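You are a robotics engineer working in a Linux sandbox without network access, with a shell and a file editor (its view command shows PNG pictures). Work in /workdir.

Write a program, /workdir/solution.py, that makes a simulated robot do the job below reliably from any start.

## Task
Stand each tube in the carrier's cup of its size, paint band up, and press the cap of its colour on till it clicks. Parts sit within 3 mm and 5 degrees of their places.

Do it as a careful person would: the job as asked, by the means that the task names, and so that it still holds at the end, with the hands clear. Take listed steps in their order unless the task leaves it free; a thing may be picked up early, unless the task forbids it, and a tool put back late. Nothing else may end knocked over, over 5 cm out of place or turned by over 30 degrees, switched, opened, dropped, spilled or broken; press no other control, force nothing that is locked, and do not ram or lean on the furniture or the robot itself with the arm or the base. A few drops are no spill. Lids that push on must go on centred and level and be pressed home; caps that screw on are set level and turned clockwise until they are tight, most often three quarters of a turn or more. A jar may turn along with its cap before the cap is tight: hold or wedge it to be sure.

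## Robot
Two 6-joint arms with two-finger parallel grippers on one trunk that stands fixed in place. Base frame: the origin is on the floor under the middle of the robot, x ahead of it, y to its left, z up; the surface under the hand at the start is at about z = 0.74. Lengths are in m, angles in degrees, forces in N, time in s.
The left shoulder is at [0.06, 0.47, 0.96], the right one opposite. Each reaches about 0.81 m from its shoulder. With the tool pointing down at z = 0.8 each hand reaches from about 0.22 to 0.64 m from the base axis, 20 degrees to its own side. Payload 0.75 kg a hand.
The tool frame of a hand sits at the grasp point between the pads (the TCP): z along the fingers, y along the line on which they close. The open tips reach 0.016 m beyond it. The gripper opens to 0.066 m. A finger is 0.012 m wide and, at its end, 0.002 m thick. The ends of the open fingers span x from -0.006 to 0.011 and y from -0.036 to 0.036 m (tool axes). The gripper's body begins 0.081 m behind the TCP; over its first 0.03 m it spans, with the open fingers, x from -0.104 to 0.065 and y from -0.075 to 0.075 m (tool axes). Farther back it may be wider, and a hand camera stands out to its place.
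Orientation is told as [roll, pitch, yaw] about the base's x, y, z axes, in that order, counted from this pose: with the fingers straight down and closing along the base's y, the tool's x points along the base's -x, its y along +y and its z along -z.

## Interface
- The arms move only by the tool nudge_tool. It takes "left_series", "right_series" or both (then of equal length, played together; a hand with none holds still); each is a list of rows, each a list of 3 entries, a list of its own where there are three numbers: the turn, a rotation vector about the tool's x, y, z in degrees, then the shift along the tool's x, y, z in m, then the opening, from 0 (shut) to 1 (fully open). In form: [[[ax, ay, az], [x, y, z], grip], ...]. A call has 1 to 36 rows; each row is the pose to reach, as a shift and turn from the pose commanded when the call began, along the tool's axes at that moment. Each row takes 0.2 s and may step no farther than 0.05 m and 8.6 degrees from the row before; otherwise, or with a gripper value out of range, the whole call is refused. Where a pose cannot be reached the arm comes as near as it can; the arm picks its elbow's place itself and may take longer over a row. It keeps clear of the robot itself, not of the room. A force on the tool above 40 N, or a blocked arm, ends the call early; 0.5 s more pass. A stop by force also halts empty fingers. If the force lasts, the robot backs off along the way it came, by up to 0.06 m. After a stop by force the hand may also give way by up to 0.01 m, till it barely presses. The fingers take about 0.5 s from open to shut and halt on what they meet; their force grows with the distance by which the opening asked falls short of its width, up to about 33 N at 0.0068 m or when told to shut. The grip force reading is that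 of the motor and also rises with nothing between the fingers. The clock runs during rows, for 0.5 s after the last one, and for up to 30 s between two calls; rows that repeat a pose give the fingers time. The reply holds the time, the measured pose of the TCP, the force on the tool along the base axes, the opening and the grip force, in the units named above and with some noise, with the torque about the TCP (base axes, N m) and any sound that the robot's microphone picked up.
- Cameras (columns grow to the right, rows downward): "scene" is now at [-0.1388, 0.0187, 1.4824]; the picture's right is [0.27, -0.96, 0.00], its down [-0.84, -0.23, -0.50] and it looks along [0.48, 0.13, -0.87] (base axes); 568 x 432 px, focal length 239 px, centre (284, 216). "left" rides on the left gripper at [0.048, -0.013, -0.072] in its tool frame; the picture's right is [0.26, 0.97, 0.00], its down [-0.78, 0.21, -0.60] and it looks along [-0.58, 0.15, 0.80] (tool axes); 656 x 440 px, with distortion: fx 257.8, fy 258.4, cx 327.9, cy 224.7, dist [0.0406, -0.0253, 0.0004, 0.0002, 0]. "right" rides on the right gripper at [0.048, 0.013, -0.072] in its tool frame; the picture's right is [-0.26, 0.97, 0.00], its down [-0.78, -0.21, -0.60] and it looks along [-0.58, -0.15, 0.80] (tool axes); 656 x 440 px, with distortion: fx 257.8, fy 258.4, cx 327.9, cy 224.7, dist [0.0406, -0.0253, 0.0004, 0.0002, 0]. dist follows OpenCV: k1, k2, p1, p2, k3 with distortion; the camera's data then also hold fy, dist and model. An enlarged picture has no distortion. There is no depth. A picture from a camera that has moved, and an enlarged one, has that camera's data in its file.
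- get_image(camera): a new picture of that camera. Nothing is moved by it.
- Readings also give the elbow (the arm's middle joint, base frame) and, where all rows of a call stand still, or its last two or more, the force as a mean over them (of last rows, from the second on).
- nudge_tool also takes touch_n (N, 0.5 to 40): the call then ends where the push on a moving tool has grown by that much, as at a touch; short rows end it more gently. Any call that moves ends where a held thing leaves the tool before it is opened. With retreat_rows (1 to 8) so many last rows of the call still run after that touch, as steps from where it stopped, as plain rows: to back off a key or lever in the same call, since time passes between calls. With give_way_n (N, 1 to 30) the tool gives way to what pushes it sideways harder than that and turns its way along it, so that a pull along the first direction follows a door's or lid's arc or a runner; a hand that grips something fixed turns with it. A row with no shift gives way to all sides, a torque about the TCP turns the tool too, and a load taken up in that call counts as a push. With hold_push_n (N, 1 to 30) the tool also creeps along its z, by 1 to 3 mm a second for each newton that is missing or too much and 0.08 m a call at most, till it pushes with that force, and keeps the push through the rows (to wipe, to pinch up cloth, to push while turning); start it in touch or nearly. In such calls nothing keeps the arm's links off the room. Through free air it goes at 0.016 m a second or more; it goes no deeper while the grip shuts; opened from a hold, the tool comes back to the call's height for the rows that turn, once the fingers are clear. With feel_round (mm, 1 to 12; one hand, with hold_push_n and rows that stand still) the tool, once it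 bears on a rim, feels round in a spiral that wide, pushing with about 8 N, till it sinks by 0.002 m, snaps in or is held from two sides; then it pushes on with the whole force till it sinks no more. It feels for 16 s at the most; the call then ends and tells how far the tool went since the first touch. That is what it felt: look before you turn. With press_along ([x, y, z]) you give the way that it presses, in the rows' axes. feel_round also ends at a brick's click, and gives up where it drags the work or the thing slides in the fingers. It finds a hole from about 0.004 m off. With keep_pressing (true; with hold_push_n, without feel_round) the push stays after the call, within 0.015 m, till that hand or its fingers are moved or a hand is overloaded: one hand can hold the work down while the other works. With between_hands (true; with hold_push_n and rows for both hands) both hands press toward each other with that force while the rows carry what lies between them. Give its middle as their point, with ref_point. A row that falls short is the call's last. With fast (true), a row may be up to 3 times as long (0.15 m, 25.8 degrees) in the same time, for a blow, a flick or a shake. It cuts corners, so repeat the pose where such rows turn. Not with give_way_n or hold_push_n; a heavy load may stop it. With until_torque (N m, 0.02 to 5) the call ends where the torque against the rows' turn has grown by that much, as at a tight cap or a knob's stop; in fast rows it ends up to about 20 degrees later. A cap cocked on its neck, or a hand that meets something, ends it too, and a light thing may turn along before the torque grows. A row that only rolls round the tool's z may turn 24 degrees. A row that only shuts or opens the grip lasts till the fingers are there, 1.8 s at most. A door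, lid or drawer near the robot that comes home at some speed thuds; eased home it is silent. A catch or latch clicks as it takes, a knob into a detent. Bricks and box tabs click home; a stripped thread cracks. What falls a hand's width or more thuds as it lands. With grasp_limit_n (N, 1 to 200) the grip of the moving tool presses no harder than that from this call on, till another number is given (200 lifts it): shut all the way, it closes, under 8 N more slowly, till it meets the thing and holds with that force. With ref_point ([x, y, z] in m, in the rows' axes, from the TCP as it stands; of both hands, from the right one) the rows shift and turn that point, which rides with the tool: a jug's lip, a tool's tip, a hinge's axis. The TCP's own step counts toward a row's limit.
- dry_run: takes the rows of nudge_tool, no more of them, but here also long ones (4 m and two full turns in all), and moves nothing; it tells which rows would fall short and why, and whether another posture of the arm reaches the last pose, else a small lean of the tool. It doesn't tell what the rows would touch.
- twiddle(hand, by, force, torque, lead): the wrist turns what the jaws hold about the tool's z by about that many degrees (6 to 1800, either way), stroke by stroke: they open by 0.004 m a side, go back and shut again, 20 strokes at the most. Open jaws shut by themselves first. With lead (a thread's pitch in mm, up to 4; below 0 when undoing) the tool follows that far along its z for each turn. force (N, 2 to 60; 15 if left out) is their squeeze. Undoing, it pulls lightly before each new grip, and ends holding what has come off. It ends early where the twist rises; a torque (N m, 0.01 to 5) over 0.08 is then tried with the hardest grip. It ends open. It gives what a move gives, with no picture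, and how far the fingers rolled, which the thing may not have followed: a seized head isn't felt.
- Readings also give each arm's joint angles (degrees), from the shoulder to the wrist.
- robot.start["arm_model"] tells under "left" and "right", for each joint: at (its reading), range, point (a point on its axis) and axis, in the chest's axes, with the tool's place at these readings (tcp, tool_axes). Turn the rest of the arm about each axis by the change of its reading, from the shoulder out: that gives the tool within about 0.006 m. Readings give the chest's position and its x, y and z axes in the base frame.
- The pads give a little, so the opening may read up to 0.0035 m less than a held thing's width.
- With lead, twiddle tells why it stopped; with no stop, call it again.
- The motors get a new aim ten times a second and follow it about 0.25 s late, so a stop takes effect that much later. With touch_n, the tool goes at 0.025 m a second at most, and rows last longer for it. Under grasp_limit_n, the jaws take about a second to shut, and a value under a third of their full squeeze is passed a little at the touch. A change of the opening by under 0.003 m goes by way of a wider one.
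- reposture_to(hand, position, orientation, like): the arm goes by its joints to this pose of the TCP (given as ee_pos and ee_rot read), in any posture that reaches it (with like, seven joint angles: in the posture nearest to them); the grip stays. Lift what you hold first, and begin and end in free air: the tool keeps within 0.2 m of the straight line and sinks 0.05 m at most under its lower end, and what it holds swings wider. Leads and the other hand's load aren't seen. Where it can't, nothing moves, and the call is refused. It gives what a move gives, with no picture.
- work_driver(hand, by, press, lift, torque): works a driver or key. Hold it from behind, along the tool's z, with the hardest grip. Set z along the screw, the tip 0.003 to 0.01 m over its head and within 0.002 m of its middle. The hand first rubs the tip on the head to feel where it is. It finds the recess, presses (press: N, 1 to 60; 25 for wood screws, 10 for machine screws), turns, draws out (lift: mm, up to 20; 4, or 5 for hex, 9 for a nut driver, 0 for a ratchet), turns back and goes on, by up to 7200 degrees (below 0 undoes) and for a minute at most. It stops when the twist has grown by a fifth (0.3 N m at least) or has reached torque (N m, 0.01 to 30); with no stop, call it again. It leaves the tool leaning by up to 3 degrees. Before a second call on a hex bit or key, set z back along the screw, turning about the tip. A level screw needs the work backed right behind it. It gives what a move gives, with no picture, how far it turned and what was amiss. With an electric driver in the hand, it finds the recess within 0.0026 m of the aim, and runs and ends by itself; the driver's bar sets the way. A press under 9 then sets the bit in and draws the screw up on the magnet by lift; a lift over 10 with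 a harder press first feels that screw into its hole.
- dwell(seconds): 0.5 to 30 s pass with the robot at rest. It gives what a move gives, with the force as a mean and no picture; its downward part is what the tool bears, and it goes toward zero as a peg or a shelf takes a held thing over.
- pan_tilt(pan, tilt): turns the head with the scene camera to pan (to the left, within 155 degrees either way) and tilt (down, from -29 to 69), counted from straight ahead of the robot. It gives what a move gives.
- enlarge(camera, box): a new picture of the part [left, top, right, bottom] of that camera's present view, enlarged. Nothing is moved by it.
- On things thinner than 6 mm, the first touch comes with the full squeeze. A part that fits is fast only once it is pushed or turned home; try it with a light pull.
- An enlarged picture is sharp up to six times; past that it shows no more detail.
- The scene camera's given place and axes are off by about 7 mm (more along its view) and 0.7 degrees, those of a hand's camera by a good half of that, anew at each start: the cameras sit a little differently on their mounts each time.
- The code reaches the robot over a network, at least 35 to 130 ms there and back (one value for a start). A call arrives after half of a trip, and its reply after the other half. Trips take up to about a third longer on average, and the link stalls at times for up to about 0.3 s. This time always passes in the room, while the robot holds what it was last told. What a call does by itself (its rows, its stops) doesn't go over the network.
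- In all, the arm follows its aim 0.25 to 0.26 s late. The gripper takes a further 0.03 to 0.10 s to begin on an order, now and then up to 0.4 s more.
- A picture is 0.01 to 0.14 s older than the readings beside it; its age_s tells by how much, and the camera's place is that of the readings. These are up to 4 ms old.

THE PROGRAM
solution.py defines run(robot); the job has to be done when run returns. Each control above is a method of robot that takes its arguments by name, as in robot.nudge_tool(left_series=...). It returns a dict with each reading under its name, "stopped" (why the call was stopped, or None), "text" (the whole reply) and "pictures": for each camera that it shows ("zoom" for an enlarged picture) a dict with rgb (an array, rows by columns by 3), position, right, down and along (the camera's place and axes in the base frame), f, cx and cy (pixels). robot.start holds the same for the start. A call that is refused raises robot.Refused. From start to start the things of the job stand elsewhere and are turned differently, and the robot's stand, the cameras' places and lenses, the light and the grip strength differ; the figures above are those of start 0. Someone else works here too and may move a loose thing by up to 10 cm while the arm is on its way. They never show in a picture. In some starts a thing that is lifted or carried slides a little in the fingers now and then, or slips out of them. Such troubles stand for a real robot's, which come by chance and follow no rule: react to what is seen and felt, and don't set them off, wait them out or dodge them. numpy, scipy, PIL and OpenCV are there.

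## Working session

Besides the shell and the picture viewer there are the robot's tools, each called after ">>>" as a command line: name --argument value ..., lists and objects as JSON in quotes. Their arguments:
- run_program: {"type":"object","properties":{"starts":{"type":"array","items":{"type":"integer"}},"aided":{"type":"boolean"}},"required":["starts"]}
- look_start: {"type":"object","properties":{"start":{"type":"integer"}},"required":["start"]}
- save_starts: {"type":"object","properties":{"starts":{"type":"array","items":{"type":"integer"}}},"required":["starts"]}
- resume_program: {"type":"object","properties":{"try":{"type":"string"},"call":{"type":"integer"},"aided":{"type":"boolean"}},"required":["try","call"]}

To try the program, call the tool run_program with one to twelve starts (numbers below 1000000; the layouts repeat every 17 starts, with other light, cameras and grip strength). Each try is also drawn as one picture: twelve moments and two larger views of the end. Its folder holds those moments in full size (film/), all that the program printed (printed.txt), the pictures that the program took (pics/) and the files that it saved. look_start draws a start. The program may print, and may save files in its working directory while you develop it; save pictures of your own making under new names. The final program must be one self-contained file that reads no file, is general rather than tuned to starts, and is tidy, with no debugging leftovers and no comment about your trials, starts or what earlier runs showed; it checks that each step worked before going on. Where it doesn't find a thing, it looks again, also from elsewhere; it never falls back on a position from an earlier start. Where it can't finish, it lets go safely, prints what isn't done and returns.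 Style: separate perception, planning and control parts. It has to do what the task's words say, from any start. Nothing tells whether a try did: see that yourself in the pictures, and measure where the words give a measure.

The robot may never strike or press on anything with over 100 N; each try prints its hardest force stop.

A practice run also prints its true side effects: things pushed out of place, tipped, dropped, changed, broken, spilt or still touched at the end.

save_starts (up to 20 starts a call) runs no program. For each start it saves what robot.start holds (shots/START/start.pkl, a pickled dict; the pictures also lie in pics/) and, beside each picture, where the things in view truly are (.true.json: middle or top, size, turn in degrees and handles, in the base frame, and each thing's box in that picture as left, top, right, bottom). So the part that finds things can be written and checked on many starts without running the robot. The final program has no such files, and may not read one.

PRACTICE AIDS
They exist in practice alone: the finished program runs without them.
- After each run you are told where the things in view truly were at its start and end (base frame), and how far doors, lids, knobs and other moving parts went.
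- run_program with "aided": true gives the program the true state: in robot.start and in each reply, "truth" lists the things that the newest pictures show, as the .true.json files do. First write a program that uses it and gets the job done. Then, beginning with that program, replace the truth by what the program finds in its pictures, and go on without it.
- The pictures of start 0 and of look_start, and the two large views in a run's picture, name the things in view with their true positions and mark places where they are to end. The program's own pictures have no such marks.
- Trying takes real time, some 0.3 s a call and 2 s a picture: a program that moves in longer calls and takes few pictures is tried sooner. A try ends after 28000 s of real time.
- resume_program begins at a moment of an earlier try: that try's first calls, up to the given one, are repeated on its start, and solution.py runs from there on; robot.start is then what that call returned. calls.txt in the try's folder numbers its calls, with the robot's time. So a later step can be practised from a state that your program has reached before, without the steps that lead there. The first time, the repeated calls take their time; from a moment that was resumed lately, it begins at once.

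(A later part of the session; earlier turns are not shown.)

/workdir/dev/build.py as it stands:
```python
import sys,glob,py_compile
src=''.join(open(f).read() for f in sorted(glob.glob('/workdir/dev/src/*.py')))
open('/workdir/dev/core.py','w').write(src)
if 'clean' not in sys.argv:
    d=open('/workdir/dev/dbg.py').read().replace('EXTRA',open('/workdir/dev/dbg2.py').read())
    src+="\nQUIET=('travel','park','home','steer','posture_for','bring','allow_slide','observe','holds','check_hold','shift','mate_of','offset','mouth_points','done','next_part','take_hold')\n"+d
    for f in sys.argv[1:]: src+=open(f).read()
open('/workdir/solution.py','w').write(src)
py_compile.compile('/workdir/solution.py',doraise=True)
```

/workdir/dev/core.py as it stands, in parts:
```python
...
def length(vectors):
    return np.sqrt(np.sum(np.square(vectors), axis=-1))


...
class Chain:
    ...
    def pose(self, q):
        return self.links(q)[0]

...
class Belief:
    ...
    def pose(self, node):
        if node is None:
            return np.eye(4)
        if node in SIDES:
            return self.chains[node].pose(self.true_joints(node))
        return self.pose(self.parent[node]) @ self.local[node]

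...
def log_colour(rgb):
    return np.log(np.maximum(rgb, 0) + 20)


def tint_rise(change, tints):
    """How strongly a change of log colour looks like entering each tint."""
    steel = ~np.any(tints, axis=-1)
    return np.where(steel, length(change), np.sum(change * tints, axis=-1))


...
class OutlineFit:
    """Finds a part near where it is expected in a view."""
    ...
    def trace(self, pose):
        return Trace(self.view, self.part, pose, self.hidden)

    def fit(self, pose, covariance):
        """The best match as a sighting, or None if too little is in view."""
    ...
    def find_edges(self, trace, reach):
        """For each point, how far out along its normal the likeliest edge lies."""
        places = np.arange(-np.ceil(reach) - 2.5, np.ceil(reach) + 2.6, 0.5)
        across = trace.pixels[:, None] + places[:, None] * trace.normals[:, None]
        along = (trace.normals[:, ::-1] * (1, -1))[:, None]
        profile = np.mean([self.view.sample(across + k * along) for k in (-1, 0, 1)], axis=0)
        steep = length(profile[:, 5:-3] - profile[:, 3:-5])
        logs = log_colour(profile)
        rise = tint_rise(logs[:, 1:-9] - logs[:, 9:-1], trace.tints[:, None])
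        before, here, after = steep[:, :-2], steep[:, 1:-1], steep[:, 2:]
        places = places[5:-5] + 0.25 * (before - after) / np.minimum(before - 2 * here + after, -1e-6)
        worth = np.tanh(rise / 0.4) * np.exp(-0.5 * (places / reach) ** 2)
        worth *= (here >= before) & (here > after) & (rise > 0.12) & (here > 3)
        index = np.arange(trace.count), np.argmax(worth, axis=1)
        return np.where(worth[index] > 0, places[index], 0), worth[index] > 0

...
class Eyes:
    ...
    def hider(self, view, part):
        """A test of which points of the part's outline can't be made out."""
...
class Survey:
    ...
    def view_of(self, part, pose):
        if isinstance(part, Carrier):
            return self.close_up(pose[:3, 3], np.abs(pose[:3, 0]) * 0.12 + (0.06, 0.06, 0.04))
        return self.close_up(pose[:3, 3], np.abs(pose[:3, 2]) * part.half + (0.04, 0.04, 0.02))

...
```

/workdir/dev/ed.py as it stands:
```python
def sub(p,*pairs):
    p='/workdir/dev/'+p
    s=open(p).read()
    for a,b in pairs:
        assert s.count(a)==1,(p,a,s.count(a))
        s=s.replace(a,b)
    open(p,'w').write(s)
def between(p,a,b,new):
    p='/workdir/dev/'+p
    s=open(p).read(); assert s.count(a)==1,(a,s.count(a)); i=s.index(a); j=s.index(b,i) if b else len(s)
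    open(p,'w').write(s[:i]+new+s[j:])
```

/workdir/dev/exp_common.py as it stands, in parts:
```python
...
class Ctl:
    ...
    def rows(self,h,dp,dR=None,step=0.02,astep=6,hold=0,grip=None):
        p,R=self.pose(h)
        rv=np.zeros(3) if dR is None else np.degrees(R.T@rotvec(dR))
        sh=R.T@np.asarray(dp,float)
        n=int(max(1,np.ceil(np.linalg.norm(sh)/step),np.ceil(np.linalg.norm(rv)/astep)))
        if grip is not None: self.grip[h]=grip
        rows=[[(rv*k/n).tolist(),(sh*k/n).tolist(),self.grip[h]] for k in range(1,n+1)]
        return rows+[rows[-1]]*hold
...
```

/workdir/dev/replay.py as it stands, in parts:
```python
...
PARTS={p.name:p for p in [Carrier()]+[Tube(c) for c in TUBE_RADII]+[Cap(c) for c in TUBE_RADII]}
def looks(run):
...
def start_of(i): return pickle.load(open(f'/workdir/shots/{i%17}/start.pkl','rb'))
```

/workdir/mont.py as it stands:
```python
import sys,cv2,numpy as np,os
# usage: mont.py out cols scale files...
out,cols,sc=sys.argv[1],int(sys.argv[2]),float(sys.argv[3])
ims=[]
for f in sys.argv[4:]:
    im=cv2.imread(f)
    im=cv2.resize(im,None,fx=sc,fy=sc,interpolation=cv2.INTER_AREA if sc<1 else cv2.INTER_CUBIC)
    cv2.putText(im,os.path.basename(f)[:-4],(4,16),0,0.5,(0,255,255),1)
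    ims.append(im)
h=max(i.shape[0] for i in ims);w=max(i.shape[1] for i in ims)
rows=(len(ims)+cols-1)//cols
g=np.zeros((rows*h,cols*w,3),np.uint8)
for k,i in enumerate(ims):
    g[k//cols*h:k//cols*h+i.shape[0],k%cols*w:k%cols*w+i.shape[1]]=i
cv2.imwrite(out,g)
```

View /workdir/v/a.png

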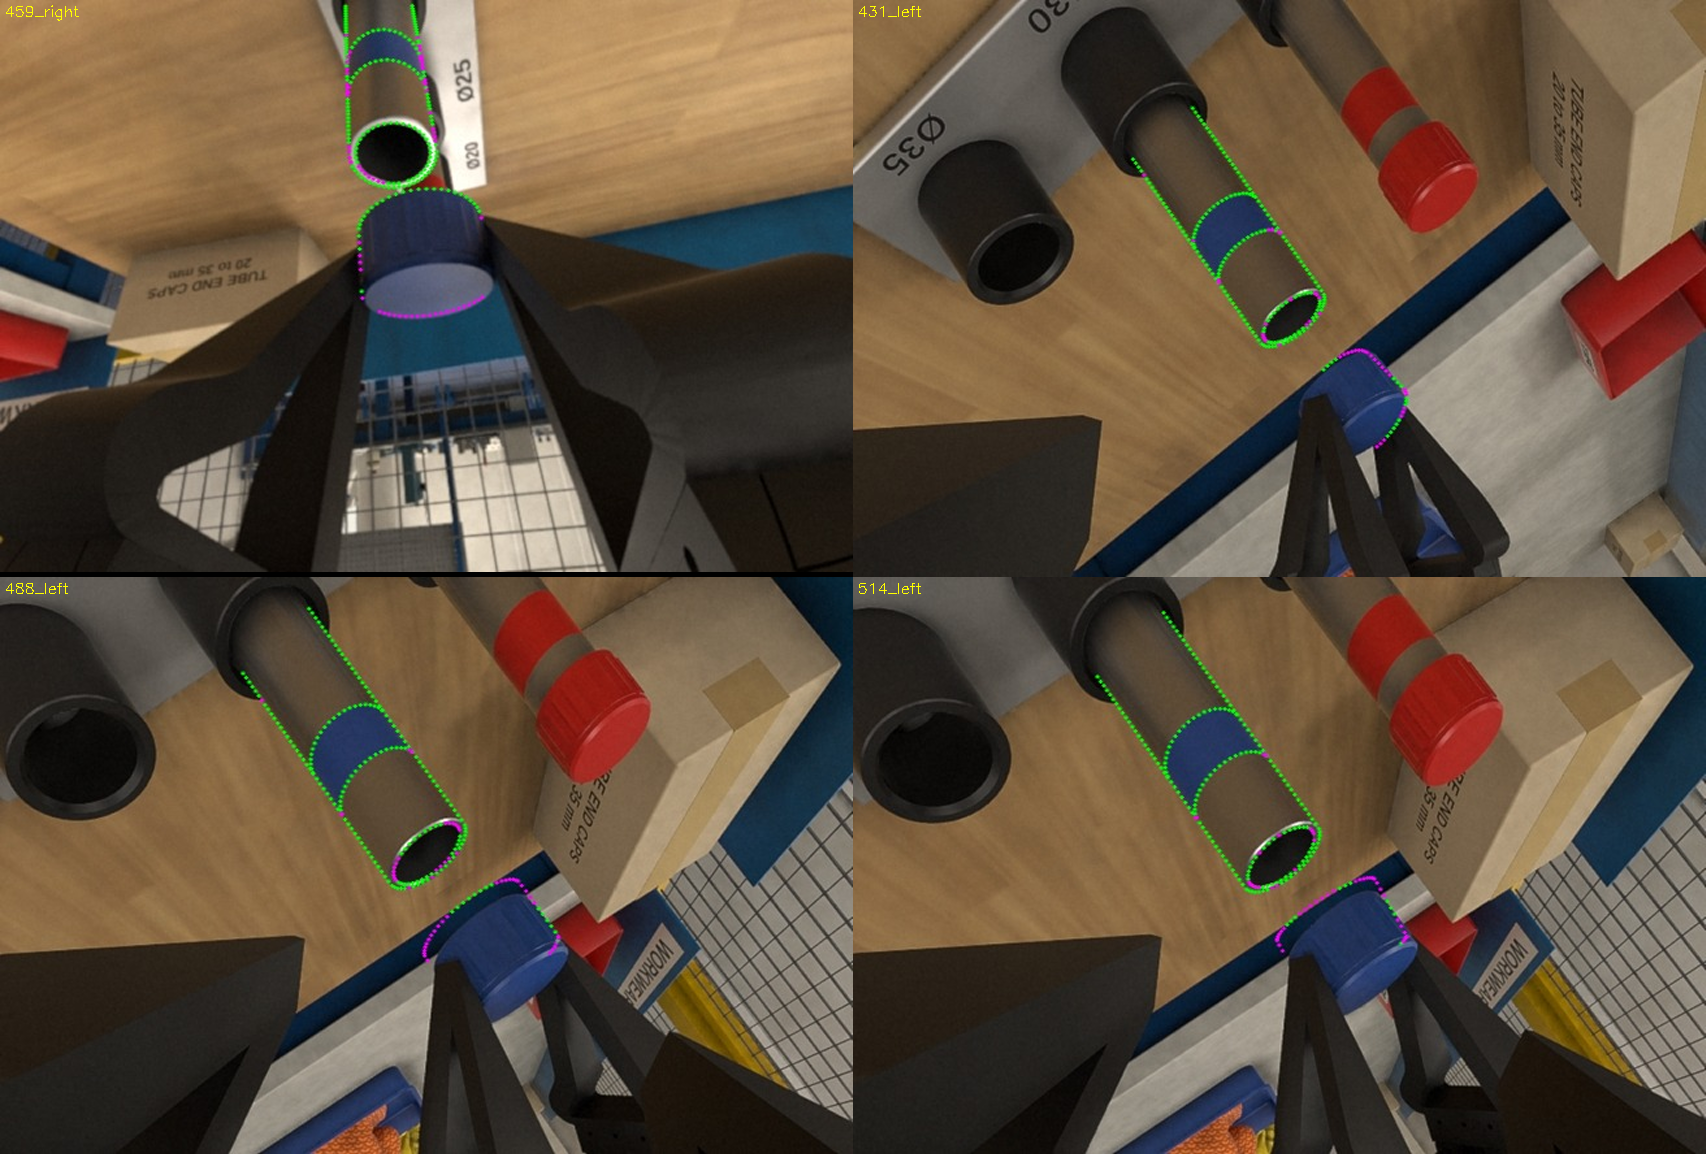

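```bash
cd /workdir/dev; cat t10.py | head -50; cp core.py core_old.py
python3 - <<'E'
from ed import *
sub('src/c_vision.py',("""        logs = log_colour(profile)
        rise = tint_rise(logs[:, 1:-9] - logs[:, 9:-1], trace.tints[:, None])
""","""        logs, tints = log_colour(profile), trace.tints[:, None]
        inside, outside = logs[:, 1:-9], logs[:, 9:-1]
        alike = (np.sum(outside * tints, axis=-1) > 0.6) & (np.sum(inside * tints, axis=-1) > 0.2)
        rise = tint_rise(inside - outside, tints * ~alike[..., None])
"""),
('''        """For each point, how far out along its normal the likeliest edge lies."""
''','''        """For each point, how far out along its normal the likeliest edge lies.

        Against a background of the part's own tint, any change counts.
        """
'''))
E
python3 build.py
cat > t13.py <<'E'
from replay import *
import core_old,sys
for run,i in (('017_start11',11),('015_start0',0),('017_start10',10)):
    st=start_of(i); rows=[]
    for lk in looks('/workdir/runs/'+run):
        if 'file' not in lk or lk['sighting'] is None: continue
        part=PARTS[lk['part']]; v=view_of(lk); h=hider(lk,part,st)
        a=core_old.OutlineFit(v,part,h).fit(*lk['expect']); b=OutlineFit(v,part,h).fit(*lk['expect'])
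        if a is None or b is None: continue
        rows.append((a.share,b.share))
        d=length(a.pose[:3,3]-b.pose[:3,3])*1000
        if abs(a.share-b.share)>0.05 or b.share<0.62 or d>0.3: print(run,lk['n'],lk['camera'],lk['part'],'seen %.2f share %.2f -> %.2f sur %.1f -> %.1f moved %.2f'%(a.seen,a.share,b.share,a.surprise,b.surprise,d))
    print(run,np.mean(rows,axis=0),len(rows))
E
python3 t13.py
```

```text
from replay import *
import collections
LK=looks('../runs/014_start0'); st=start_of(0)
car=PARTS['carrier']
class Sub:
    def __init__(s,f): s.outline=f
def cups(eye): 
    o=car.outline(eye); return o[np.all(o[:,9:]==TINTS['black'],axis=1)]
res=collections.defaultdict(list)
def offs(v,hid,pose,f,reach=4):
    fit=OutlineFit(v,Sub(f),hid)
    try: tr=fit.trace(pose)
    except Exception: return None
    if tr.count<6: return None
    o,fo=fit.find_edges(tr,reach)
    out=f(inverse(pose)[:3,3]); 
    if fo.sum()<5: return None
    return np.median(o[fo]/tr.scale[fo])*1000, np.median(tr.scale)
for lk in LK:
    if lk.get('result')!='found' or 'file' not in lk: continue
    v=view_of(lk); part=PARTS[lk['part']]; pose=lk['sighting'][0]; hid=hider(lk,part,st)
    if part is car:
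        s=OutlineFit(v,Sub(cups),hid).fit(pose,spreads(2,2,2,.3,.3,.3))
        if s is None or s.share<0.8: continue
        pose=s.pose; row=[]
        for k in range(4):
            def f(eye,k=k):
                start,end=car.corners[k],car.corners[(k+1)%4]; outward=np.cross(unit(end-start),UP)
                return straight_edge(start,end,outward,'grey',0.004)
            eye=inverse(pose)[:3,3]; near=np.cross(unit(car.corners[(k+1)%4]-car.corners[k]),UP)@(eye-car.corners[k])>0
            r=offs(v,hid,pose,f); row.append('   -   ' if r is None else '%5.1f%s '%(r[0],'n' if near else 'f'))
        for c,x in car.cups.items():
            def f(eye):
                cup=np.vstack(flanks(eye-(x,0,0),TUBE_RADII[c]+car.wall,car.floor,car.rim,'black')); cup[:,0]+=x; return cup
            r=offs(v,hid,pose,f,2); row.append('   -  ' if r is None else '%5.2f '%r[0])
        print(lk['n'],lk['camera'],'%.2f'%s.share,''.join(row),np.round(inverse(pose)[:3,3],2))
    elif isinstance(part,Cap):
        r=offs(v,hid,pose,lambda e: np.vstack(flanks(e,part.radius,-part.half,part.half,part.colour)),2)
        t=offs(v,hid,pose,lambda e: end_edge(e,part.radius,part.half,1,part.colour),2)
        b=offs(v,hid,pose,lambda e: end_edge(e,part.radius,-part.half,-1,part.colour),2)
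        res['cap'].append((part.colour,lk['camera'],r,t,b))
    else:
        eye=inverse(pose)[:3,3]
        if abs(eye[2])>part.half+0.3*length(eye[:2]):
            r=offs(v,lambda p,o: hid(p,o*np.r_[np.ones(9),0,0,0]),pose,lambda e: round_edge(np.sign(e[2])*part.half,part.radius-0.0015,0,np.pi,'black'),2.5)
            res['hole'].append((part.colour,lk['camera'],r))
for k in res:
    for r in res[k]: print(k,[x if isinstance(x,str) or x is None else np.round(x,2).tolist() for x in r])
017_start11 199 right carrier seen 0.04 share 0.43 -> 0.43 sur 3.8 -> 3.8 moved 0.00
017_start11 362 right carrier seen 0.05 share 0.46 -> 0.46 sur 0.9 -> 0.9 moved 0.00
017_start11 364 scene blue tube seen 0.23 share 0.17 -> 0.17 sur 0.5 -> 0.5 moved 0.00
017_start11 383 right carrier seen 0.13 share 0.49 -> 0.49 sur 2.1 -> 2.1 moved 0.00
017_start11 430 right blue cap seen 0.72 share 0.53 -> 0.64 sur 2.3 -> 1.5 moved 0.89
017_start11 431 left blue cap seen 0.46 share 0.47 -> 0.79 sur 1.0 -> 1.1 moved 0.29
017_start11 459 right blue cap seen 0.73 share 0.51 -> 0.91 sur 1.8 -> 1.9 moved 4.19
017_start11 487 right blue cap seen 0.72 share 0.75 -> 0.85 sur 1.6 -> 1.6 moved 0.01
017_start11 488 left blue cap seen 0.51 share 0.41 -> 0.70 sur 0.8 -> 0.6 moved 0.71
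017_start11 509 left blue cap seen 0.63 share 0.76 -> 1.00 sur 1.0 -> 1.9 moved 0.23
017_start11 514 left blue cap seen 0.52 share 0.39 -> 0.78 sur 0.7 -> 0.8 moved 0.52
017_start11 538 left blue cap seen 0.62 share 0.76 -> 0.98 sur 0.9 -> 1.6 moved 0.17
017_start11 632 right carrier seen 0.14 share 0.57 -> 0.57 sur 0.4 -> 0.4 moved 0.00
017_start11 638 right carrier seen 0.16 share 0.61 -> 0.61 sur 0.5 -> 0.5 moved 0.00
017_start11 640 scene green tube seen 0.28 share 0.14 -> 0.14 sur 0.4 -> 0.4 moved 0.00
017_start11 694 left green cap seen 0.49 share 0.55 -> 0.60 sur 2.7 -> 2.8 moved 0.06
017_start11 712 left green cap seen 0.61 share 0.28 -> 0.28 sur 2.4 -> 2.4 moved 0.00
017_start11 [0.88 0.88] 326
015_start0 69 right yellow cap seen 0.47 share 0.89 -> 1.00 sur 1.3 -> 1.3 moved 0.04
015_start0 92 right red tube seen 0.25 share 0.60 -> 0.60 sur 0.4 -> 0.4 moved 0.00
015_start0 101 right yellow cap seen 1.00 share 0.81 -> 0.76 sur 1.8 -> 1.7 moved 0.23
015_start0 135 scene red tube seen 0.41 share 0.20 -> 0.20 sur 0.4 -> 0.4 moved 0.00
015_start0 230 right red cap seen 0.64 share 0.69 -> 0.80 sur 0.6 -> 0.8 moved 0.07
015_start0 235 right red cap seen 0.64 share 0.74 -> 0.83 sur 0.7 -> 1.0 moved 0.05
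015_start0 252 left red tube seen 0.46 share 0.57 -> 0.57 sur 1.5 -> 1.5 moved 0.00
015_start0 253 scene red tube seen 0.14 share 0.32 -> 0.32 sur 0.1 -> 0.1 moved 0.00
015_start0 [0.9 0.9] 436
017_start10 53 left red cap seen 0.35 share 0.52 -> 0.52 sur 0.1 -> 0.1 moved 0.04
017_start10 87 right yellow cap seen 1.00 share 0.86 -> 0.97 sur 0.2 -> 0.3 moved 0.13
017_start10 168 left carrier seen 0.06 share 0.42 -> 0.42 sur 0.9 -> 0.9 moved 0.00
017_start10 [0.87 0.88] 86
```

```bash
cd /workdir/runs/017_start11; grep -E "^ +(poor )?(69[0-9]|70[0-9]|71[0-9]) " out.txt | cut -c1-160; python3 /workdir/mont.py /workdir/v/a.png 2 1.2 ov/694_left.jpg ov/712_left.jpg ov/364_scene.jpg ../015_start0/ov/135_scene.jpg
```

```text
     693 right green tube found n 182 share 0.83 sur 1.0 innov [ 0.33 -0.42 -0.5 ] err [ 0.94 -5.93  0.5 ] tilt 0/0.6
     693 right green cap found n 61 share 0.64 sur 2.1 innov [ 0.14  1.88 -0.98] err [ 2.86 -4.26  0.27] tilt 1/2.5
     694 left green tube found n 216 share 0.84 sur 2.3 innov [-0.05  0.8  -0.42] err [ 0.96 -5.82  0.58] tilt 0/0.3
      poor 694 left green cap seen 0.49 share 0.55 surprise 2.7
     694 left green cap found WIDE n 51 share 0.86 sur 0.9 innov [-1.5  -2.04  0.77] err [ 1.41 -6.42  0.85] tilt 1/3.1
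     695 scene green tube found n 162 share 0.90 sur 1.2 innov [-0.38 -0.17  0.04] err [ 0.66 -5.97  0.5 ] tilt 0/0.3
     699 right green tube found n 155 share 0.88 sur 0.9 innov [ 0.18 -0.35 -0.15] err [ 0.67 -5.97  0.49] tilt 0/0.3
     699 right green cap found n 64 share 0.77 sur 2.8 innov [-0.5   1.01  0.03] err [ 1.03 -6.14  0.36] tilt 2/2.8
     700 left green tube found n 188 share 0.85 sur 0.8 innov [ 0.   -0.01 -0.2 ] err [ 0.65 -5.97  0.49] tilt 0/0.3
     700 left green cap found n 53 share 0.91 sur 2.2 innov [ 0.02  0.22 -0.13] err [ 0.99 -6.04  1.26] tilt 2/1.7
     701 scene green tube found n 121 share 0.89 sur 0.5 innov [-0.07  0.   -0.02] err [ 0.59 -5.95  0.5 ] tilt 0/0.3
     705 right green tube found n 139 share 0.88 sur 0.5 innov [-0.02  0.11 -0.07] err [ 0.59 -5.95  0.5 ] tilt 0/0.3
     705 right green cap found n 63 share 0.81 sur 1.5 innov [0.02 0.1  0.11] err [ 0.33 -5.69  0.72] tilt 1/1.0
     706 left green tube found n 159 share 0.89 sur 1.4 innov [ 0.23 -0.5  -0.36] err [ 0.63 -5.96  0.47] tilt 0/0.3
     706 left green cap found n 54 share 0.96 sur 2.0 innov [-0.02  0.13  0.27] err [ 0.25 -5.75  0.91] tilt 1/0.0
     707 scene green tube found n 112 share 0.94 sur 0.2 innov [-0.01 -0.    0.01] err [ 0.61 -5.95  0.49] tilt 0/0.2
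     711 right green tube found n 128 share 0.89 sur 1.3 innov [ 0.23 -0.24 -0.39] err [-0.37 -5.95  0.46] tilt 0/0.3
     711 right green cap found n 64 share 0.86 sur 0.9 innov [-0.19 -0.33 -1.09] err [ 1.01 -5.21  0.91] tilt 1/1.0
     712 left green tube found n 130 share 0.92 sur 0.4 innov [ 0.05 -0.07 -0.06] err [ 0.64 -5.96  0.45] tilt 0/0.3
      poor 712 left green cap seen 0.61 share 0.28 surprise 2.4
     712 left green cap found WIDE n 55 share 0.77 sur 0.8 innov [-0.99 -1.47 -5.51] err [ 1.04 -6.7   0.39] tilt 1/2.2
     713 scene green tube found n 96 share 0.98 sur 0.3 innov [-0.03  0.01  0.  ] err [ 0.62 -5.94  0.44] tilt 0/0.3
     718 right green tube found n 99 share 0.92 sur 1.1 innov [-0.45  0.36 -0.16] err [ 0.62 -5.94  0.44] tilt 0/0.3
     718 right green cap found n 64 share 0.89 sur 4.4 innov [1.31 1.67 6.22] err [ 1.45 -5.74  0.98] tilt 2/2.6
     719 left green tube found n 119 share 0.92 sur 3.7 innov [-0.46  0.01 -0.25] err [ 0.61 -5.93  0.45] tilt 0/0.3
     719 left green cap found n 53 share 0.92 sur 2.1 innov [-0.26 -0.08  0.2 ] err [ 1.18 -5.89  1.17] tilt 2/1.5
```

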